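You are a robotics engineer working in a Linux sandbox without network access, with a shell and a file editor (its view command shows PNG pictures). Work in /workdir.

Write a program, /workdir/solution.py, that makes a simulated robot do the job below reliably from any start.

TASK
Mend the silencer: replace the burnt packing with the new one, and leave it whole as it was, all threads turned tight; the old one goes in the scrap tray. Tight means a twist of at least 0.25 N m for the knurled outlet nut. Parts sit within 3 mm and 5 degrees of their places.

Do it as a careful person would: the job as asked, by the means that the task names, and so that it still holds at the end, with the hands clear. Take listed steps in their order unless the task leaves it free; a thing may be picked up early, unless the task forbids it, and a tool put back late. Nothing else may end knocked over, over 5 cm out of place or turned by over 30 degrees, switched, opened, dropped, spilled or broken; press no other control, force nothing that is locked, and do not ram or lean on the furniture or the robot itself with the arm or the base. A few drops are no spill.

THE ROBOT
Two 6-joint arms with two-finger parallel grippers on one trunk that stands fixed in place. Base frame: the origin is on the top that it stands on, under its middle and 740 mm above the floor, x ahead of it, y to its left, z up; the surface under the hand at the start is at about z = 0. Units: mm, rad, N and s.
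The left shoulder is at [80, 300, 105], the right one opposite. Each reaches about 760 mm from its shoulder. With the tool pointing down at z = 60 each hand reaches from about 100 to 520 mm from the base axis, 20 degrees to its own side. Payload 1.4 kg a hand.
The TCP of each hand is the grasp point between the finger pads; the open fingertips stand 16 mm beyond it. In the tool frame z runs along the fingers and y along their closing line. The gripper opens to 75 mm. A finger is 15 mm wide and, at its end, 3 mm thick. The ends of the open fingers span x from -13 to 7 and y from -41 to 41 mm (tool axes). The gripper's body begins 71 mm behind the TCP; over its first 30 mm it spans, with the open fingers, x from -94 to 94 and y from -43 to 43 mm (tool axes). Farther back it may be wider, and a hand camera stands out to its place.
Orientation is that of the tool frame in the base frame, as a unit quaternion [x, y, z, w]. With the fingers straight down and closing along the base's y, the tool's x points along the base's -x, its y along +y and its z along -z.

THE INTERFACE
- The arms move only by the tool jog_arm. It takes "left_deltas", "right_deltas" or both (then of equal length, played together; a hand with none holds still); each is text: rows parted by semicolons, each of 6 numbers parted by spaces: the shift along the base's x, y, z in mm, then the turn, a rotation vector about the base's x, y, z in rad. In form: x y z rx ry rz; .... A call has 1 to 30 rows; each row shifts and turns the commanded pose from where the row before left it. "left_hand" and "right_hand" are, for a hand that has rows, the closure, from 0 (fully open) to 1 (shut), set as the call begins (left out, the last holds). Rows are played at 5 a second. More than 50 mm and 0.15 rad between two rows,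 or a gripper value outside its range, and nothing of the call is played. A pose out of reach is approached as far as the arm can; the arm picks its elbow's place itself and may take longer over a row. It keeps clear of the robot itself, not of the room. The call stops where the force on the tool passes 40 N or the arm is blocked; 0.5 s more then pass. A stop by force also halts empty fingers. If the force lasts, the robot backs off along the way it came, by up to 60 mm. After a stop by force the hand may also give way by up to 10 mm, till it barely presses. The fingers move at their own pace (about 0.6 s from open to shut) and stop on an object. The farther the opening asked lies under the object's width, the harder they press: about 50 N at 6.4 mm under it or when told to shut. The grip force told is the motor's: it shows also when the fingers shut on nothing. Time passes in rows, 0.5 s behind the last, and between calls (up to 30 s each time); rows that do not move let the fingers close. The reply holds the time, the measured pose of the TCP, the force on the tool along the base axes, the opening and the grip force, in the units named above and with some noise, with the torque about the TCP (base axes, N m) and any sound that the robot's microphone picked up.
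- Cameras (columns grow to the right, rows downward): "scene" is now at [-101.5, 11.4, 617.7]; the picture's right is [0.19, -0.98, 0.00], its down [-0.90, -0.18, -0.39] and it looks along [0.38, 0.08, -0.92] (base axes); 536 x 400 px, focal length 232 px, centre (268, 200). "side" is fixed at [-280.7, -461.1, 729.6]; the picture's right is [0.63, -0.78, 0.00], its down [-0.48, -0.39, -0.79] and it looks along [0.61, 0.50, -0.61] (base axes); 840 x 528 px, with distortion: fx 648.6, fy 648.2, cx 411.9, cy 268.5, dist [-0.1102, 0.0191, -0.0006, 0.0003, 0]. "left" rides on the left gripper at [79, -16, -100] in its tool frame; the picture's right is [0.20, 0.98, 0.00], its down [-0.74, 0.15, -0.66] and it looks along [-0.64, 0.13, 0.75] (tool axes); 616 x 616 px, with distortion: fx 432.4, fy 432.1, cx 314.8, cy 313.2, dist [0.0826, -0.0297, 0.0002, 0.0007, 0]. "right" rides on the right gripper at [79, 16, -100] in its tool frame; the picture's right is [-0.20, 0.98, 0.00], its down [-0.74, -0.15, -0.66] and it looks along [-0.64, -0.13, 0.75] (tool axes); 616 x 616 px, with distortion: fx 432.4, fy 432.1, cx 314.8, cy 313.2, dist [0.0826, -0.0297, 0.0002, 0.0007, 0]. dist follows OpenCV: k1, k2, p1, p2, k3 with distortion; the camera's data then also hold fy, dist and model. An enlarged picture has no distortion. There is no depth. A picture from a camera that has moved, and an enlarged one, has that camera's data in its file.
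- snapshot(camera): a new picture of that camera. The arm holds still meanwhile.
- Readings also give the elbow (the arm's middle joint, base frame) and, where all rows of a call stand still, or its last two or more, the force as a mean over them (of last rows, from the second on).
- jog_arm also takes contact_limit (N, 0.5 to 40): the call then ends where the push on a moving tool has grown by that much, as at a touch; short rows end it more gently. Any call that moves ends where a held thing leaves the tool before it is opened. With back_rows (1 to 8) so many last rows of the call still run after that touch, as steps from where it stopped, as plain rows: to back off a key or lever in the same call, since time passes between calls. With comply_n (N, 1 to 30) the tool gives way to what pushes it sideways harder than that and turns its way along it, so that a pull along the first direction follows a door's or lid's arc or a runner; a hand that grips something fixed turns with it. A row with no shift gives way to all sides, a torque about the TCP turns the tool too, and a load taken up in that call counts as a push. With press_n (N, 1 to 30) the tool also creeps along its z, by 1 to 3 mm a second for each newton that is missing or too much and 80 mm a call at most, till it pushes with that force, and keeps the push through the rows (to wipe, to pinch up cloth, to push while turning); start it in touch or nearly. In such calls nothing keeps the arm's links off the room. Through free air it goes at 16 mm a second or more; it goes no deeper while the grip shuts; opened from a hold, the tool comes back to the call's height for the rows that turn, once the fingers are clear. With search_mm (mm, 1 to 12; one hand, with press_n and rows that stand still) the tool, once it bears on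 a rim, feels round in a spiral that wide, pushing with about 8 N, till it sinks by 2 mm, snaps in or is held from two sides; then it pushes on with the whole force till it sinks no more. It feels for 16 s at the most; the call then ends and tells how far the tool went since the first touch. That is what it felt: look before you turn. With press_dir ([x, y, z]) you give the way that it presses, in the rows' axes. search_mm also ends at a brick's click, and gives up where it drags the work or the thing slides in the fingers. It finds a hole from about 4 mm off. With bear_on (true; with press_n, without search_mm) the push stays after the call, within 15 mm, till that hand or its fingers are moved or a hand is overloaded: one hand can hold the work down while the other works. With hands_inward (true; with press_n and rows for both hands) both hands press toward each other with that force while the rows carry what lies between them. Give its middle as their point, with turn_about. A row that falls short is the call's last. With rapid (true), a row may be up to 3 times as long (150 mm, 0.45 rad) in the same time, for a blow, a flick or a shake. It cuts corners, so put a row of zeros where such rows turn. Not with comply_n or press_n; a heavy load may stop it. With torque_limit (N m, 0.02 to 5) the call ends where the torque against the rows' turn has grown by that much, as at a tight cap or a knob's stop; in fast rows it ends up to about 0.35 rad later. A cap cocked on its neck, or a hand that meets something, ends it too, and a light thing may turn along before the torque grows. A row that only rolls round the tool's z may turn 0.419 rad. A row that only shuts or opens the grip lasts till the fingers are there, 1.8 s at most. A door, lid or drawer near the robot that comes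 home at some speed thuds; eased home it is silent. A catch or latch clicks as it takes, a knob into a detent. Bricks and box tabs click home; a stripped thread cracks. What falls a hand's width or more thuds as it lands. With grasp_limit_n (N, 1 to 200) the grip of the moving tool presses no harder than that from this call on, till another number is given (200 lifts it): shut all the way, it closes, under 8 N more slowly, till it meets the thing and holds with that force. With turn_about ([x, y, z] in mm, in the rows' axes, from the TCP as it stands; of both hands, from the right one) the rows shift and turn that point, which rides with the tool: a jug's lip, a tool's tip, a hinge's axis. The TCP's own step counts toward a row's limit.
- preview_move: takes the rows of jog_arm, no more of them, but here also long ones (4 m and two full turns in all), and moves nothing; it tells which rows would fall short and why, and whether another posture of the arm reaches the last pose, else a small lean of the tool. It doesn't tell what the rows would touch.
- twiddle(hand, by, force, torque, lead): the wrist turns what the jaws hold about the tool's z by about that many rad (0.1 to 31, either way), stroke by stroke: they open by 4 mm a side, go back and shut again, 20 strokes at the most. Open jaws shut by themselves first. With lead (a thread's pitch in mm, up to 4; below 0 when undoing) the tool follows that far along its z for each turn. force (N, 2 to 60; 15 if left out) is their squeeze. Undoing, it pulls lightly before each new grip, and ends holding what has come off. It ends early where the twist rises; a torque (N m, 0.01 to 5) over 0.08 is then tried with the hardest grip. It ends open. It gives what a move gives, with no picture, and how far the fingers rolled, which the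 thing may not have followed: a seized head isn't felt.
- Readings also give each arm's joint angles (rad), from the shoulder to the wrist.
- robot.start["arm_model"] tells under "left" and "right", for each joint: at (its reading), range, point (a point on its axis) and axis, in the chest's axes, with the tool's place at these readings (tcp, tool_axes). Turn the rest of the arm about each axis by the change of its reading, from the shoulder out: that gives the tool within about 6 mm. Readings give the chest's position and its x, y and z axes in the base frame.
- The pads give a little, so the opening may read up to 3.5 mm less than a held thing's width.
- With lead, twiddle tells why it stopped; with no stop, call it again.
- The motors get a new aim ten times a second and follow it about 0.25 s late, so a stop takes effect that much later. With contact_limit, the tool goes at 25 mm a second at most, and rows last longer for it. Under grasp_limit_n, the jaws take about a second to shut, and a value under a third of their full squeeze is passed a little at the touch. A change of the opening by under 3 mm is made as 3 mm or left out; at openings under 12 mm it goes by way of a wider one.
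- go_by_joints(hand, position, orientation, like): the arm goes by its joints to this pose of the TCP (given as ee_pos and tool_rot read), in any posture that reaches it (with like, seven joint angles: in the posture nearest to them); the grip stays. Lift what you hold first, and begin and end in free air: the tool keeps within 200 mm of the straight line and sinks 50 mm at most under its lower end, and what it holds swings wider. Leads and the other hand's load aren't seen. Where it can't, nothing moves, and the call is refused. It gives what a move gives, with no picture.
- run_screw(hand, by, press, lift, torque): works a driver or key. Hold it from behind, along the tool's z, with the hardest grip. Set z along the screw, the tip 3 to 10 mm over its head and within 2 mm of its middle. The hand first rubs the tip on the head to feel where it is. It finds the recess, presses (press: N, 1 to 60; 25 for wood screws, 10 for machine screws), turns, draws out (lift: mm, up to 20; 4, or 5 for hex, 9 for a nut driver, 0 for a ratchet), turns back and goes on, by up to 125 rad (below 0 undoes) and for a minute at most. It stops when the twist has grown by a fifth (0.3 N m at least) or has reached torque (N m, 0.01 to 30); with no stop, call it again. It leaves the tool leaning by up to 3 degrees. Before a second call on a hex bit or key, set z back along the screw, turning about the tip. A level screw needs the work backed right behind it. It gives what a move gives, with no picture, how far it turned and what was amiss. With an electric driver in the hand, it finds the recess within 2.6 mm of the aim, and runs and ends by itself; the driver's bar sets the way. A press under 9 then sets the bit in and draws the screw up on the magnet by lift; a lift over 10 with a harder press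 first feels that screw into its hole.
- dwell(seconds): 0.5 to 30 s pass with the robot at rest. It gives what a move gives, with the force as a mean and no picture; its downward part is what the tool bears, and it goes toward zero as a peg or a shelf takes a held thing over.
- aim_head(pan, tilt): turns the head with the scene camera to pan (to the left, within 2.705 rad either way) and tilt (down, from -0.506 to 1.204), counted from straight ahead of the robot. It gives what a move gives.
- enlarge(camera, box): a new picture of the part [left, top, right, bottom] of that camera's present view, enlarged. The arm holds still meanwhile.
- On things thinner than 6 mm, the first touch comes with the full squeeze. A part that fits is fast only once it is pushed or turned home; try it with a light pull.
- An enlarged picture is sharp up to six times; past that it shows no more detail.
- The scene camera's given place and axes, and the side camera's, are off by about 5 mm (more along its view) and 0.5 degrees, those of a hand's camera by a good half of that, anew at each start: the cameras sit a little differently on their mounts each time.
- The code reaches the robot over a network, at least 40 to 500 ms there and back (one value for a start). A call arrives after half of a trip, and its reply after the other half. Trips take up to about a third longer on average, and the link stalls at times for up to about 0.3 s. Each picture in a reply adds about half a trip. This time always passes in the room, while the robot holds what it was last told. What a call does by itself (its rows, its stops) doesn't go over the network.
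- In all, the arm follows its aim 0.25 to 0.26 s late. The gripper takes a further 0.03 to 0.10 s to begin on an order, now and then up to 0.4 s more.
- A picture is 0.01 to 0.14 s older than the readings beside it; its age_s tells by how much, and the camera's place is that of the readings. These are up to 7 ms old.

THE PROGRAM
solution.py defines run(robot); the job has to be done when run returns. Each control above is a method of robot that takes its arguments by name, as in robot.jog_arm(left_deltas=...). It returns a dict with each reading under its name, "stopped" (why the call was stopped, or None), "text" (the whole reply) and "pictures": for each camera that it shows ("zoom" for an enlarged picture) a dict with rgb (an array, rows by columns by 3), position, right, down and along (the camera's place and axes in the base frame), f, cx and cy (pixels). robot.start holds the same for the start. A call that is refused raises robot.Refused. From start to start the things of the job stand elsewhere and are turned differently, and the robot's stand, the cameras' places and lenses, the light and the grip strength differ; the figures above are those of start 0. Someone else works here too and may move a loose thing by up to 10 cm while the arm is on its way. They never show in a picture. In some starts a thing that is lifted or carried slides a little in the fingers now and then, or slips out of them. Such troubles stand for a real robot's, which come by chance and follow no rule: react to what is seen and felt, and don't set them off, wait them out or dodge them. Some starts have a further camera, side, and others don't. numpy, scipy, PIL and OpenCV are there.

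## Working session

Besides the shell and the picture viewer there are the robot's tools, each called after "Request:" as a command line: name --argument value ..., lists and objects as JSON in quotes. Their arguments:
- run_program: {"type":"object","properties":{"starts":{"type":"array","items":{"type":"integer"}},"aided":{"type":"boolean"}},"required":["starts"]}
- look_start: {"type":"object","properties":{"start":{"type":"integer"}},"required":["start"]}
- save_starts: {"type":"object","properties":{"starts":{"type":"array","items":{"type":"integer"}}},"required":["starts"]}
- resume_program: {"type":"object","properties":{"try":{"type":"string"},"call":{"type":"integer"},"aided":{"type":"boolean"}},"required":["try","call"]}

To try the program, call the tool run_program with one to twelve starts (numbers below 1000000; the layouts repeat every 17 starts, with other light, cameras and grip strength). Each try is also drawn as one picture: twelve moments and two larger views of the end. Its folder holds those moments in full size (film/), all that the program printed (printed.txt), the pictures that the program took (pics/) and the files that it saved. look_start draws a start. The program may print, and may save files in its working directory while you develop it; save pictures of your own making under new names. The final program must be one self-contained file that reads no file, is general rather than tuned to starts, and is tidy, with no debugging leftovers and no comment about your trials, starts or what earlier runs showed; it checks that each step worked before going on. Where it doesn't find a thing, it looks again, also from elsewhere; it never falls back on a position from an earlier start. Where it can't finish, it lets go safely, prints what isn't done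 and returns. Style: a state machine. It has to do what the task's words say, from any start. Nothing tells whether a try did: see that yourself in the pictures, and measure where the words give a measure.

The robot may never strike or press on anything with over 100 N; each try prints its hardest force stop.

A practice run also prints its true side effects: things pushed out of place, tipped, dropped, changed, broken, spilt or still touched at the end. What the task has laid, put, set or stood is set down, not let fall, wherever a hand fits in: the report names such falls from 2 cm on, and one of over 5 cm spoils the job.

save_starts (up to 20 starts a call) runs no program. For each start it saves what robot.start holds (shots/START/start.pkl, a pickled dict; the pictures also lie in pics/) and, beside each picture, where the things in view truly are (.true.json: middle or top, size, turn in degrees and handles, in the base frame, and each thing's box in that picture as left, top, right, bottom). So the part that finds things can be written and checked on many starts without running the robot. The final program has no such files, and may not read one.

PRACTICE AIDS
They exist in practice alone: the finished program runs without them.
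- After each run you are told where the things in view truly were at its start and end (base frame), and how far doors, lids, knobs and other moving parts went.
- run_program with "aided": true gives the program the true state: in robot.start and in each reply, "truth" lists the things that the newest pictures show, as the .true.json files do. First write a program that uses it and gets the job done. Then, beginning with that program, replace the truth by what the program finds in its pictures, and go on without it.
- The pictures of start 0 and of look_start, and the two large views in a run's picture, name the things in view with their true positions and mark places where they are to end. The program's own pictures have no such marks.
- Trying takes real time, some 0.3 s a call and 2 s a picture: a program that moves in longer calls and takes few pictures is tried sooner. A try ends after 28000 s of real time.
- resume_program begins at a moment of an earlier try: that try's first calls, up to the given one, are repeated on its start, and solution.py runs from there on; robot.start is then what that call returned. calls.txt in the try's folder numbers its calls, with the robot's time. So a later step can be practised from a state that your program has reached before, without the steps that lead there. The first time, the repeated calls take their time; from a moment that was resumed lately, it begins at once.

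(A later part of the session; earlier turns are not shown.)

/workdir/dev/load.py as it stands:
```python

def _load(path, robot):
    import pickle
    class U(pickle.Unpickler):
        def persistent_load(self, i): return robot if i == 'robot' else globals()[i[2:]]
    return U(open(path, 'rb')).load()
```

```bash
cd /workdir && cat src/50_scene.py src/60_plan.py
```

```text
# --------------------------------------------------------------------- scene

FIXTURE, TABLE, TRAY, HAND = "fixture", "table", "tray", "hand"
CELL = 4.0
GRID = np.stack(np.meshgrid(np.arange(-120, 761, CELL), np.arange(-700, 701, CELL), 0, indexing="ij"), -1)[:, :, 0]

# Tests for a paint, on red, green and blue as shares of the table's brightness.
HUES = {"red": lambda r, g, b: (r > 2 * g) & (r > 1.8 * b) & (g < 1.3 * b + 0.03) & (r > 0.3),
        "orange": lambda r, g, b: (r > 1.35 * g) & (g > 1.35 * b) & (r > 0.3),
        "teal": lambda r, g, b: (g > 1.5 * r) & (b > 1.3 * r) & (g > 0.2),
        "white": lambda r, g, b: (g > 1.1) & (r > 1.1),
        "brown": lambda r, g, b: (r < 0.65) & (r > 1.15 * b),
        "dark": lambda r, g, b: (r + g + b < 2.0) & (r < 1.15 * b) & (g < 1.3 * r)}


@dataclass(eq=False)
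class Part:
    name: str
    shape: Lathe
    hue: str
    seat: float  # height of its middle when it sits on the fixture
    gates: tuple  # heights of its middle at which it has to pass an edge on its way down to there
    squeeze: float
    where: str = FIXTURE
    pose: np.ndarray = None

    @property
    def group(self):
        return [(self.shape, np.eye(4))]

    @property
    def flat(self):
        return self.shape.top < 15

    @property
    def opening(self):
        return min(2 * self.shape.radius + 18, Arm.WIDEST)

    @property
    def approach(self):
        """How far the open hand draws back along its fingers to be clear of it."""
        return 30.0 if self.flat else self.shape.span + 20


def blurred(image, mm):
    return cv2.GaussianBlur(image.astype(np.float32), (0, 0), mm / CELL)


def from_above(view, height):
    """The view on the grid at this height: colours as shares of the table's, and where it is bare."""
    pixels = view.project(GRID + Z * height)
    shown = view.shows(pixels, 0) & ((GRID - view.eye) @ view.pose[:3, 2] > 40)
    colours = view.colours(pixels) * shown[..., None]
    near = shown & (np.abs(GRID[..., 0] - 230) < 200) & (np.abs(GRID[..., 1]) < 400)
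    colours /= np.median(colours[near]) + 1 if near.any() else 255
    shade = np.log(colours + 0.1)
    slope = length(np.concatenate(np.gradient(shade, axis=(0, 1)), -1))
    plain = (slope < 0.06) & (np.abs(shade.mean(-1)) < 0.55) & (np.ptp(shade, axis=-1) < 0.15)
    plain = cv2.morphologyEx(plain.astype(np.uint8), cv2.MORPH_OPEN, np.ones((3, 3)))
    _, labels = cv2.connectedComponents(plain, connectivity=4)
    sizes = np.bincount(labels[GRID[..., 0] < 400], minlength=labels.max() + 1)
    bare = (sizes[labels] > 600) & (plain > 0)
    light = (blurred(colours * bare[..., None], 40) + 0.01) / (blurred(bare, 40)[..., None] + 0.01)
    return colours / light, bare


def covered(view, height, solids, margin):
    """Where these solids stand on the grid, or hide it from the view."""
    points = GRID[::2, ::2] + Z * height
    shares = np.r_[np.linspace(0, 0.25, 12), np.linspace(0.3, 0.85, 12)][:, None, None, None]
    hidden = clearance(points + (view.eye - points) * shares, solids, margin + 1).min(0) < margin
    return cv2.resize(hidden.astype(np.uint8), GRID.shape[1::-1], interpolation=cv2.INTER_NEAREST) > 0


def likely_places(view, hue, height, radius, solids):
    """Places where a thing of this hue and size may be, the likeliest first."""
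    unknown = ~covered(view, height, solids, 3)
    colours, bare = from_above(view, height)
    painted = HUES[hue](*np.moveaxis(colours, -1, 0)) & unknown
    density = blurred(painted * np.where(bare, 0.2, 1), 0.8 * radius)
    peaks = (density == cv2.dilate(density, np.ones((7, 7)))) & (density > 0.04)
    rings = [np.abs(length(GRID - peak) - 1.5 * radius - 25) < 10 for peak in GRID[peaks]]
    scores = np.sqrt(density[peaks]) * [((bare & ~painted) | ~unknown)[ring].mean() ** 2 for ring in rings]
    return GRID[peaks][np.argsort(-scores)[:5]] + Z * height


def painted_share(view, shape, pose, hue, screens):
    """How much of what the view shows of a turned part has the given hue."""
    points = apply(pose, 0.8 * shape.points())
    pixels = view.project(points)
    seen = view.shows(pixels) & (clearance(view.sight_lines(points), screens, 1).min(0) > 0)
    if not seen.any():
        return 0.0
    around = view.colours(view.project(circle(36) * (shape.span + 12) + place(pose) * (X + Y)))
    return HUES[hue](*(view.colours(pixels[seen])[:, :3] / np.median(around)).T).mean()


class Clutter:
    """Whatever else stands about: a tapering block over each patch that is not bare table."""

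    span = np.inf

    def __init__(self, view, solids):
        _, self.bare = from_above(view, 0)
        busy = (~self.bare & ~covered(view, 0, solids, 16)).astype(np.uint8)
        busy = cv2.morphologyEx(busy, cv2.MORPH_OPEN, np.ones((5, 5)))
        outside, inside = (cv2.distanceTransform(mask, cv2.DIST_L2, 5) for mask in (1 - busy, busy))
        self.field = np.minimum(outside - inside, 1000) * CELL

    def distance(self, points):
        cells = np.clip(np.rint((points - GRID[0, 0])[:, :2] / CELL).astype(int), 0, np.array(self.field.shape) - 1)
        beside = self.field[cells[:, 0], cells[:, 1]] + 0.2 * np.maximum(points[:, 2] - 40, 0)
        return np.maximum(beside, points[:, 2] - 290)


class Table:
    span = np.inf

    @staticmethod
    def distance(points):
        return points[:, 2]


class Head:
    """The camera on the mast."""

    def __init__(self, robot):
        self.robot, self.wide = robot, None
        self.belief = Belief(np.zeros(6), [4, 4, 7, *[0.45 * DEG] * 3])

    def camera(self, errors):
        return self.wide.told @ nudged(np.eye(4), errors)

    def look(self):
        self.wide = View(self.robot.snapshot(camera="scene")["pictures"]["scene"])
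        self.wide.pose = self.camera(self.belief.mean)
        return self.wide

    def zoom(self, point, radius):
        half = radius * self.wide.scale(point)
        middle = np.clip(self.wide.project(point), half, self.wide.size - half)
        box = [int(v) for v in (*(middle - half), *(middle + half))]
        view = View(self.robot.enlarge(camera="scene", box=box)["pictures"]["zoom"])
        view.pose = self.camera(self.belief.mean)
        return view


class Scene:
    """Where everything is, as last seen."""

    MAST = [(Rod(-20 * Z, 40 * Z, 55), np.eye(4)), (Rod(80 * Z, [-190, 0, 480], 45), np.eye(4))]

    def __init__(self, robot, arms):
        self.head, self.arms = Head(robot), arms
        self.nut = Part("nut", NUT, "orange", 124.4, (139.3,), 25)
        self.can = Part("can", CAPPED_CAN, "teal", 59, (176, 139, 94, 69), 30)
        self.old = Part("burnt packing", packing("dark"), "brown", 59, (166,), 15)
        self.new = Part("new packing", packing("white"), "white", 59, (166,), 15, TABLE)
        self.parts = [self.nut, self.can, self.old, self.new]
        self.fixture = self.tray = self.clutter = None

    def seat(self, part):
        return self.fixture @ shift(Z * part.seat)

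    def things(self, but=()):
        """The known things that lie or stand somewhere."""
        found = [(Fixture(), self.fixture), (Tray(), self.tray)]
        found += [(part.shape, part.pose) for part in self.parts if part.where != HAND and part not in but]
        return [(shape, pose) for shape, pose in found if pose is not None]

    def screens(self, but=()):
        """Everything known that may stand in a picture's way."""
        return self.things(but) + self.MAST + [solid for arm in self.arms for solid in arm.solids()]

    def obstacles(self, but=()):
        feet = [solid for arm in self.arms for solid in arm.foot_solids()]
        clutter = [(self.clutter, np.eye(4))] if self.clutter else []
        return [(Table, np.eye(4)), *self.things(but), *self.MAST, *feet, *clutter]

    def find_fixture(self, view):
        """The silencer as it is at first; from here on it is what all else is measured from."""
        parts = [self.can, self.nut]
        group = [(Fixture(), np.eye(4))] + [(part.shape, shift(Z * part.seat)) for part in parts]
        for point in likely_places(view, "red", 5, 55, self.screens()):
            close = self.head.zoom(point + 50 * Z, 125)
            guesses = shift(point * (X + Y)) @ spin(Z, np.arange(8) * np.pi / 8)
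            fit = fit_pose(close, group, guesses, spread([15, 15, 7], [0.6, 0.6, 12]))
            if fit.score > 0.6:
                sight = place(fit.pose) - close.eye
                self.fixture = aligned(shift(-0.7 * sight * fit.pose[2, 3] / sight[2]) @ fit.pose, Z)
                self.fixture[2, 3] = 0
                self.head.belief.learn(close, self.head.camera, group, self.fixture)
                view.pose = self.head.camera(self.head.belief.mean)
                for part in (*parts, self.old):
                    part.pose = self.seat(part)
                return True
        return False

    def find_tray(self, view):
        self.tray = None
        for point in likely_places(view, "dark", 18, 65, self.screens()):
            close = self.head.zoom(point, 135)
            guesses = shift(point * (X + Y)) @ spin(Z, np.arange(8) * np.pi / 8)
            fit = fit_pose(close, [(Tray(), np.eye(4))], guesses, spread([15, 15, 0.3], [0.1, 0.1, 12]), self.screens())
            if fit.score > 0.6 and fit.count > 30:
                self.tray = fit.pose
                return True
        return False

    def find_part(self, part, view):
        shape, screens = part.shape, self.screens([part])
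        for point in likely_places(view, part.hue, shape.radius, shape.radius, screens):
            close = self.head.zoom(point, 75)
            flat = point * (X + Y)
            guesses = [*shift(flat + Z * shape.radius) @ spin(Z, np.arange(9) * np.pi / 9) @ spin(Y, np.pi / 2),
                       shift(flat - Z * shape.bottom)]
            fit = fit_pose(close, part.group, guesses, spread([10, 10, 1], [1, 1, 15]), screens)
            if fit.score > 0.5 and painted_share(close, shape, fit.pose, part.hue, screens) > 0.2:
                part.pose = fit.pose
                return True
        return False


# ------------------------------------------------------------------ planning

AROUND = spin(Z, np.arange(36) * np.pi / 18)


@dataclass
class Berth:
    """A place where a part rests, and the height from which it comes straight down to it."""

    where: str
    pose: np.ndarray
    lift: float


def grips_for(part):
    """Poses of the part between the fingers, and how much each falls short of the ideal."""
    if part.flat:
        choices = [(tilt, 0, 10.5, abs(tilt) / 40) for tilt in range(-25, 26, 5)]
    else:
        choices = [(tilt, height, 0, abs(abs(tilt) - 45) / 50 + abs(height - 8) / 60)
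                   for tilt in range(-85, 86, 10) for height in (-4, 8, 20)]
    tools = [tool_pose(Z * height, 0, tilt * DEG) @ shift(-Z * depth) for tilt, height, depth, _ in choices]
    return inverse(np.array(tools)), np.array([choice[3] for choice in choices])


class Planner:
    """Chooses grips, stances and ways that the joints allow and that touch nothing."""

    def __init__(self, scene):
        self.scene = scene

    def seat(self, part):
        return Berth(FIXTURE, self.scene.seat(part), part.gates[0] + 10 - part.seat)

    def berth_of(self, part):
        lift = part.gates[0] + 10 - part.pose[2, 3] if part.where == FIXTURE else 45
        return Berth(part.where, part.pose, lift)

    def in_tray(self, part):
        for offset in (0 * X, -20 * X, 25 * Y, -25 * Y):
            yield Berth(TRAY, self.scene.tray @ shift(offset + Z * (Tray.FLOOR - part.shape.bottom)), 55)

    def parking(self, arm, part):
        """Bare spots within easy reach of the arm and well away from everything else."""
        scene = self.scene
        cost = length(GRID - place(scene.fixture)) / 400 + np.abs(length(GRID - arm.chain.foot) - 290) / 120
        for _, pose in scene.things([part]):
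            cost += np.maximum(200 - length((GRID - place(pose))[..., :2]), 0) / 50
        cost += np.maximum(110 - clearance(GRID + 30 * Z, scene.obstacles([part])[1:], 110), 0) / 20
        cost[blurred(scene.clutter.bare, 20) < 0.9] = np.inf
        for _ in range(3):
            spot = GRID[np.unravel_index(cost.argmin(), cost.shape)]
            cost[length(GRID - spot) < 70] = np.inf
            yield Berth(TABLE, shift(spot - Z * part.shape.bottom), 35)

    def stances(self, arm, part, berth, grips):
        """Tool poses all round the berth for each grip, and their merit; -inf where they won't do."""
        tools = berth.pose @ AROUND @ inverse(grips)[:, None]
        backed = tools @ shift(-Z * part.approach)
        q = arm.joints(np.array([tools, backed, shift(Z * berth.lift) @ tools]))
        margin = arm.margin(q).min(0)
        able = (margin > 0.07) & (np.abs(q[..., 4]).max(0) < 1.25)
        merit = np.full(able.shape, -np.inf)
        if able.any():
            q = q[:2, able]
            fingers, body = np.min(arm.room(q, part.opening, self.scene.obstacles([part])), 1)
            body = np.minimum(body, arm.room(q[0], part.opening, [(part.shape, berth.pose)])[1] + 3)
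            least = 0.5 if part.flat else 3
            ease = (3 * np.minimum(margin[able], 0.3) - 0.4 * np.abs(q[0, :, 4]) - 0.15 * np.abs(q[0, :, 5])
                    + np.minimum(body, 25) / 40 + np.minimum(fingers, 10) / 20
                    - max(length(place(berth.pose) - arm.chain.foot) - 380, 0) / 250)
            merit[able] = np.where((fingers > least) & (body > 8), ease, -np.inf)
        return tools, merit

    def grasp(self, part, source, berths_for):
        """The best arm, tool pose and berth for taking a part from source to one of an arm's berths."""
        grips, costs = grips_for(part)
        ends = [source.pose]
        if source.pose[2, 2] < 0.9 and part.shape.top == -part.shape.bottom:
            ends.append(source.pose @ spin(X, np.pi))
        best, choice = -np.inf, None
        for arm in self.scene.arms:
            starts = [self.stances(arm, part, Berth(source.where, end, source.lift), grips) for end in ends]
            tools, taking = (np.concatenate(column, 1) for column in zip(*starts))
            usable = np.isfinite(taking).any(1)
            for berth in berths_for(arm) if usable.any() else ():
                merit = taking.max(1) - costs
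                merit[usable] += self.stances(arm, part, berth, grips[usable])[1].max(1)
                k = merit.argmax()
                if merit[k] > best:
                    best, choice = merit[k], (arm, tools[k, taking[k].argmax()], grips[k], berth)
                if np.isfinite(merit[k]):
                    break
        return choice

    def stroke(self, part):
        """The arm and the longest sweep of tool poses, anticlockwise, for turning the nut."""
        grips, costs = grips_for(part)
        best, choice = 3, None
        for arm in self.scene.arms:
            tools, merit = self.stances(arm, part, self.seat(part), grips)
            for k, able in enumerate(np.isfinite(merit)):
                for first in np.flatnonzero(able & ~np.roll(able, 1)):
                    count = np.roll(able, -first).argmin()
                    if count - 8 * costs[k] > best:
                        best, choice = count - 8 * costs[k], (arm, np.roll(tools[k], -first, 0)[:count])
        if choice is None:
            raise Trouble("no hand has room to turn the nut")
        return choice

    def gaps(self, arm, q):
        """Clearance of the arm and its load at each of these joint angles."""
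        solids = self.scene.obstacles()
        gaps = np.minimum(*arm.room(q, arm.width, solids))
        if arm.part:
            load = arm.frames(q)[-1] @ arm.grip
            gaps = np.minimum(gaps, clearance(apply(load, arm.part.shape.points()), solids, 30).min(-1))
            if arm.part.shape is CAPPED_CAN:
                gaps[load[:, 2, 2] < min(0.94, load[0, 2, 2] - 0.02)] = -np.inf
        return gaps

    def route(self, arm, goal):
        """Tool poses to goal, straight in the joints or by way of higher and nearer poses."""
        ends = [arm.pose, goal]
        first, last = arm.joints(np.array(ends))
        if not np.isfinite(last).all():
            raise Trouble(f"the {arm.side} arm cannot reach that far")
        end_gaps = 0.8 * self.gaps(arm, np.array([first, last])) - 1
        detours = []
        for end in ends:
            out = unit((place(end) - arm.chain.foot) * (X + Y))
            offsets = [Z * up + out * radial for up in (30, 60, 100, 150, 200) for radial in (0, -60, -130, 70)]
            q = arm.joints(np.array([*shift(offsets) @ end, *(end @ shift(-Z * back) for back in (40, 90))]))
            detours.append([arm.joints(end), *q[arm.margin(q) > 0.07]])
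        clear = {}

        def leg(start, end):
            return np.linspace(start, end, int(np.abs(end - start).max() / 0.035) + 2)

        def is_clear(start, end):
            key = (*start, *end)
            if key not in clear:
                q = leg(start, end)
                away = np.abs(q[:, None] - [first, last]).max(-1)
                clear[key] = (self.gaps(arm, q) > np.minimum((end_gaps + 50 * away).min(1), 18)).all()
            return clear[key]

        ways = [np.array([first, a, b, last]) for a in detours[0] for b in detours[1]]
        for way in sorted(ways, key=lambda way: length(np.diff(way, axis=0)).sum()):
            if all(is_clear(*way[[k, k + 1]]) for k in (0, 2, 1)):
                return arm.frames(np.vstack([leg(*pair) for pair in zip(way, way[1:])]))[-1]
        raise Trouble(f"no clear way for the {arm.side} arm")
```

```bash
cd /workdir && cat src/70_hands.py src/80_job.py; cat dev/hooks.py; cat dev/env.py
```

```text
# ------------------------------------------------------------------ handling

def upright_over(berth, pose, height):
    """The part's pose brought onto the berth's axis, so far above it, with no needless spin."""
    goal = aligned(pose, berth.pose[:3, 2] * np.sign(pose[:3, 2] @ berth.pose[:3, 2]))
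    goal[:3, 3] = place(berth.pose) + Z * height
    return goal


class Hands:
    """Takes parts and puts them down, guided by the hand cameras."""

    def __init__(self, scene, planner):
        self.scene, self.planner = scene, planner

    def travel(self, arm, goal):
        arm.move(self.planner.route(arm, goal), 0.6 if arm.part else 1.0)

    def rest(self, arm):
        """Swing the arm aside, out of the work and of the head's view."""
        foot = arm.chain.foot
        aside = shift(foot) @ spin(Z, np.sign(foot[1]) * 1.0) @ tool_pose([220, 0, 230], 0, 0.45)
        if length(place(arm.pose) - place(aside)) > 30:
            self.travel(arm, aside)

    def use(self, arm):
        for other in self.scene.arms:
            if other is not arm:
                self.rest(other)

    def look(self, arm):
        """A picture from the hand, which measures the part in it and calibrates the arm."""
        scene, view = self.scene, arm.look()
        if arm.part:
            self.measure_grip(arm, view)
        firm = [part for part in (scene.can,) if part.where == FIXTURE]
        group = [(Fixture(), np.eye(4))] + [(part.shape, shift(Z * part.seat)) for part in firm]
        screens = scene.things(firm)[1:] + scene.MAST + arm.hand_solids()
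        arm.belief.learn(view, arm.camera, group, scene.fixture, screens)
        return view

    def measure_grip(self, arm, view):
        part, tool = arm.part, arm.pose
        screens = [(Gripper(arm.width), tool)]
        for doubt in (1, 3):
            covariance = spread([2 * doubt, 1, 2 * doubt], [1, 3 * doubt, 1], tool)
            fit = fit_pose(view, part.group, [tool @ arm.grip], covariance, screens)
            if fit.score > 0.5:
                arm.grip = inverse(tool) @ fit.pose
                return
        raise Trouble(f"the {part.name} is not seen in the hand")

    def sight(self, arm, part):
        """Measure a resting part with the hand camera; returns how far it is from where it was."""
        view = self.look(arm)
        screens = self.scene.things([part]) + arm.hand_solids()
        slopes = arm.belief.slopes(arm.camera, part.pose)
        own = slopes @ arm.belief.covariance @ slopes.T
        loose = spread([1, 1, 2], 0.7) if part.where == FIXTURE else spread([6, 6, 1], [1, 1, 6])
        fit = fit_pose(view, part.group, [part.pose], own + loose, screens)
        if fit.score < 0.45:
            raise Trouble(f"the {part.name} is not where it was")
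        moved = length(place(fit.pose) - place(part.pose))
        part.pose = fit.pose
        return moved

    def reach_for(self, arm, part, tool):
        """Bring the open fingers round the part, looking at it on the way in."""
        grip = inverse(tool) @ part.pose
        self.use(arm)
        arm.open(part.opening)
        self.travel(arm, tool @ shift(-Z * (part.approach + 8)))
        for back in (part.approach, 0.4 * part.approach, 0):
            self.sight(arm, part)
            tool = part.pose @ inverse(grip)
            arm.reach(tool @ shift(-Z * back), 0.3, 3 if back else 1.5)

    def close_on(self, arm, part):
        arm.shut(part.squeeze)
        if abs(arm.width + 1.5 - 2 * part.shape.radius) > 4.5:
            arm.open(part.opening)
            raise Trouble(f"the fingers did not close on the {part.name}")

    def lift_out(self, arm, part, height):
        """Draw the gripped part straight up and see that it has come along."""
        start = arm.pose
        arm.part, arm.grip, part.where = part, inverse(start) @ part.pose, HAND
        for rise in (min(14, height), height):
            arm.reach(shift(Z * rise) @ start, 0.2, 2)
            self.look(arm)

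    def take(self, arm, part, tool):
        self.reach_for(arm, part, tool)
        self.close_on(arm, part)
        self.lift_out(arm, part, self.planner.berth_of(part).lift)

    def tool_over(self, arm, berth, height):
        return upright_over(berth, arm.pose @ arm.grip, height) @ inverse(arm.grip)

    def steer(self, arm, berth, heights):
        """Bring the part down by these heights over its berth, truing it up at each."""
        for height in heights:
            arm.reach(self.tool_over(arm, berth, height), 0.15, 2)
            self.look(arm)

    def height_over(self, arm, berth):
        return (arm.pose @ arm.grip)[2, 3] - berth.pose[2, 3]

    def pass_gate(self, arm, berth, gate):
        """Lower the part past an edge; if it lands on it, feel round, or lift and aim again."""
        below = max(gate - 9, -2)
        for _ in range(3):
            self.steer(arm, berth, (gate + 9, gate + 6, gate + 3))
            tool = self.tool_over(arm, berth, below)
            arm.move(line(arm.pose, tool), 0.06)
            for radius in (2.5, 4.5, None):
                self.look(arm)
                if self.height_over(arm, berth) < gate - 4:
                    return
                if radius:
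                    arm.move([*shift(radius * np.tile(circle(12), (2, 1))) @ tool, tool], 0.06)
        raise Trouble(f"the {arm.part.name} does not go down into its place")

    def put(self, arm, berth):
        """Carry the held part to the berth and set it down there, still gripped."""
        part = arm.part
        tools, merit = self.planner.stances(arm, part, berth, arm.grip[None])
        if not np.isfinite(merit).any():
            raise Trouble(f"the {part.name} cannot be put down the way it is held")
        self.travel(arm, shift(Z * berth.lift) @ tools[0, merit.argmax()])
        self.look(arm)
        if berth.where == FIXTURE:
            for gate in part.gates:
                self.pass_gate(arm, berth, gate - part.seat)
        if not (berth.where == FIXTURE and part is self.scene.nut):
            self.steer(arm, berth, (6,))
            arm.move(line(arm.pose, self.tool_over(arm, berth, -4)), 0.06)
            self.look(arm)

    def let_go(self, arm, where):
        """Open, draw back, and see where the part has come to rest."""
        part, tool = arm.part, arm.pose
        part.pose, part.where = tool @ arm.grip, where
        arm.open(part.opening)
        arm.sag = difference(arm.aim, arm.reading)
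        arm.move(line(arm.pose, tool @ shift(-Z * part.approach)), 0.4)
        self.sight(arm, part)


# ----------------------------------------------------------------------- job

class Job:
    """The state machine: each state is a method that returns the next one."""

    PITCH = 1.5

    def __init__(self, robot):
        self.robot = robot
        self.scene = Scene(robot, [Arm(robot, "left"), Arm(robot, "right")])
        self.planner = Planner(self.scene)
        self.hands = Hands(self.scene, self.planner)
        self.tight = False

    def run(self):
        state = self.survey
        while state:
            print(state.__name__)
            state = state()

    def survey(self):
        scene = self.scene
        for arm in scene.arms:
            self.hands.rest(arm)
        self.robot.aim_head(pan=0.0, tilt=1.0)
        view = scene.head.look()
        if not (scene.find_fixture(view) and scene.find_tray(view) and scene.find_part(scene.new, view)):
            raise Trouble("not found")
        scene.clutter = Clutter(view, scene.screens())
        return self.choose

    def choose(self):
        scene = self.scene
        if scene.old.where != TRAY:
            steps = [(scene.nut, self.unscrew_nut), (scene.can, self.lift_off_can)]
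            return next((step for part, step in steps if part.where == FIXTURE), self.scrap_packing)
        steps = [(scene.new, self.fit_packing), (scene.can, self.fit_can), (scene.nut, self.fit_nut)]
        return next((step for part, step in steps if part.where != FIXTURE), self.check if self.tight else self.tighten)

    def transfer(self, part, berths_for):
        choice = self.planner.grasp(part, self.planner.berth_of(part), berths_for)
        if choice is None:
            raise Trouble(f"no grip takes the {part.name} there")
        arm, tool, grip, berth = choice
        part.pose = tool @ grip
        self.hands.take(arm, part, tool)
        self.hands.put(arm, berth)
        self.hands.let_go(arm, berth.where)
        return self.choose

    def unscrew_nut(self):
        hands, nut = self.hands, self.scene.nut
        arm, sweep = self.planner.stroke(nut)
        seat = self.planner.seat(nut)
        climb = np.arange(len(sweep))[:, None] * Z * self.PITCH / len(AROUND)
        hands.reach_for(arm, nut, sweep[len(sweep) // 2])
        first = len(sweep) // 2
        for _ in range(20):
            level = shift(Z * (nut.pose[2, 3] - nut.seat))
            arm.move((level @ sweep)[first::-1])
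            hands.close_on(arm, nut)
            helix = shift(climb) @ level @ sweep
            arm.move(helix)
            before = arm.pose[2, 3]
            arm.move([shift(8 * Z) @ helix[-1]], 0.1)
            if arm.pose[2, 3] > before + 4.5:
                break
            arm.move([helix[-1]], 0.2)
            arm.open(nut.opening)
            nut.pose = shift(climb[-1]) @ nut.pose
            hands.sight(arm, nut)
            first = len(sweep) - 1
        else:
            raise Trouble("the nut does not come off")
        nut.pose = arm.pose @ inverse(sweep[0]) @ seat.pose
        hands.lift_out(arm, nut, hands.planner.berth_of(nut).lift)
        hands.put(arm, next(self.planner.parking(arm, nut)))
        hands.let_go(arm, TABLE)
        return self.choose

    def lift_off_can(self):
        return self.transfer(self.scene.can, lambda arm: self.planner.parking(arm, self.scene.can))

    def scrap_packing(self):
        return self.transfer(self.scene.old, lambda _: self.planner.in_tray(self.scene.old))

    def fit_packing(self):
        return self.transfer(self.scene.new, lambda _: [self.planner.seat(self.scene.new)])

    def fit_can(self):
        return self.transfer(self.scene.can, lambda _: [self.planner.seat(self.scene.can)])

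    def fit_nut(self):
        return self.transfer(self.scene.nut, lambda _: [self.planner.seat(self.scene.nut)])

    def tighten(self):
        return None

    def check(self):
        return None


def run(robot):
    Job(robot).run()


# ---- dev hooks
import pickle, sys, os, time, traceback
np.set_printoptions(precision=1, suppress=True, linewidth=220)
_TR = open('trace.txt', 'w', buffering=1)
_ST = {'n': 0, 'clock': 0.0, 'truth': None, 'pic': None, 'k': 0}
_K = np.array([1, 1, 1, 57.3, 57.3, 57.3])
def _t(*a): print('%3d %5.1f' % (_ST['n'], _ST['clock']), *a, file=_TR)
def _who(d=2):
    f = sys._getframe(d); n = []
    while f and len(n) < 3:
        if f.f_code.co_name not in ('follow', 'move', 'jog', '_jog', 'learn', '_learn', '<lambda>', 'g'): n.append(f.f_code.co_name)
        f = f.f_back
    return '<'.join(n)
def _truth(name):
    t = _ST['truth']
    if not t: return ''
    t = t['things'] if isinstance(t, dict) else t
    return ' '.join('%s%s/%s' % (o['name'].split()[-1 if 'pack' not in o['name'] else 0], [int(v) for v in o['centre']], o['tilt']) for o in t if 'centre' in o and any(k in o['name'] for k in name))
_jog0 = Arm.jog
def _jog(self, steps, closure=None, **o):
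    opts = dict(o); stop = _jog0(self, steps, closure, **o); r = _ST['reply']
    extra = [l for l in r['text'].split('\n') if not l.startswith(('clock', 'left_', 'right_', 'chest', 'head', 'truth')) and 'joints allow' not in l]
    _t(self.side[0], _who(), 'n%d' % len(steps), 'd', np.sum(steps, 0)[:3], '' if closure is None else 'c%.2f' % closure, opts or '', 'p', place(self.pose), 'lag', difference(self.aim, self.reading) * _K,
       'F', np.array(r[self.side + '_contact_force']), 'Tz %.2f' % self.torque[2], 'w', self.width, ('!! ' + str(extra)) if extra else '')
    return stop
Arm.jog = _jog
_fit0 = fit_pose
_NAMES = {'nut': ['nut'], 'can': ['silencer can', 'cap'], 'old': ['burnt'], 'new': ['new']}
def fit_pose(view, group, guesses, covariance, screens=()):
    f = _fit0(view, group, guesses, covariance, screens); sh = group[0][0]
    name = type(sh).__name__[:3] if not isinstance(sh, Lathe) else 'nut' if sh is NUT else 'cap' if sh is CAP else 'can' if sh.radius > 28 else 'old' if sh.paints[3] == 'dark' else 'new'
    _t('   fit', name, _who(), 's%.2f n%d' % (f.score, f.count), 'at', place(f.pose), 'tilt %.1f' % (axis_angle(f.pose[:3, 2], Z) / DEG), 'd', difference(f.pose, guesses[0]) * _K if len(guesses) == 1 else '', _truth(_NAMES.get(name, [])))
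    if not hasattr(view, 'dbg'):
        view.dbg = np.clip(view.rgb[:, :, ::-1], 0, 255).astype(np.uint8).copy(); view.dbgn = _ST['n']
    o = Outline(view, group, f.pose, screens)
    if len(o.points):
        off, ok = o.match(3)
        for u, g in zip(o.pixels, ok & (abs(off) < 1.5)):
            cv2.circle(view.dbg, (int(u[0] * 16), int(u[1] * 16)), 20, ((0, 255, 255) if name == 'Fix' else (0, 255, 0)) if g else (255, 0, 255), -1, cv2.LINE_AA, 4)
    cv2.imwrite('o%03d.jpg' % view.dbgn, view.dbg, [cv2.IMWRITE_JPEG_QUALITY, 80])
    if _SAVE_FITS: _FITS.append((_ST['n'], name, _who(), view.pose.copy(), group, guesses, covariance, screens, f))
    return f
_SAVE_FITS = False; _FITS = []
_print0 = print
def print(*a, **k):
    if 'file' not in k: _t('==', *a)
    if 'file' not in k and a == ('choose',): _dump('%03d' % _ST['n'])
    if 'file' in k or not (len(a) == 1 and ' ' not in str(a[0])): _print0(*a, **k)
_run0 = run
def _hook(robot):
    for name in ('snapshot', 'enlarge', 'jog_arm', 'aim_head', 'dwell'):
        def wrap(f):
            def g(**k):
                r = f(**k); _ST['n'] += 1; _ST['reply'] = r; _ST['clock'] = r.get('clock', _ST['clock']); _ST['truth'] = r.get('truth'); return r
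            return g
        setattr(robot, name, wrap(getattr(robot, name)))
def run(robot):
    _hook(robot)
    try: _run0(robot)
    except Exception:
        _t(traceback.format_exc()); _print0(traceback.format_exc()[-150:]); _dump('crash')
_init0 = Job.__init__
def _init(self, robot):
    _init0(self, robot); _ST['job'] = self
Job.__init__ = _init
def _plain(o):
    if isinstance(o, dict): return {k: _plain(v) for k, v in o.items()}
    if isinstance(o, (list, tuple)): return type(o)(_plain(v) for v in o)
    return o
class _P(pickle.Pickler):
    def persistent_id(self, o):
        if o is _ST['job'].robot: return 'robot'
        if isinstance(o, type) and globals().get(o.__name__) is o: return 'g:' + o.__name__
        if isinstance(o, Lathe):
            for n in ('NUT', 'CAN', 'CAP', 'CAPPED_CAN'):
                if globals()[n] is o: return 'g:' + n
    def reducer_override(self, o):
        if not isinstance(o, type) and globals().get(type(o).__name__) is type(o) and hasattr(o, '__dict__'): return (object.__new__, (type(o),), o.__dict__)
        return NotImplemented
def _dump(tag):
    if 'job' in _ST:
        with open('job_%s.pkl' % tag, 'wb') as f: _P(f).dump(_ST['job'])

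exec(open('/workdir/dev/load.py').read())
def _resume(path, n):
    global _run0
    def _run0(robot):
        J = _load('/workdir/runs/' + path + '/job_%03d.pkl' % n, robot); _ST['job'] = J; _ST['n'] = n
        s0 = Job.survey
        def survey(self):
            Job.survey = s0; return self.choose
        Job.survey = survey; J.run()
import sys,json,pickle,glob,time
for _f in sorted(glob.glob('/workdir/src/*.py')): exec(compile(open(_f).read(),_f,'exec'))
sys.path.insert(0,'/workdir'); from mont import mont
np.set_printoptions(precision=2,suppress=True,linewidth=170)
def draw(view,group,pose,screens=(),im=None,col=(0,255,255)):
    im=np.clip(view.rgb[:,:,::-1],0,255).astype(np.uint8).copy() if im is None else im
    o=Outline(view,group,pose,screens)
    if len(o.points):
        off,ok=o.match(3)
        for u,g in zip(o.pixels,ok&(abs(off)<1.5)): cv2.circle(im,(int(u[0]*16),int(u[1]*16)),18,col if g else (255,0,255),-1,cv2.LINE_AA,4)
    return im
exec(open('/workdir/dev/load.py').read())
```

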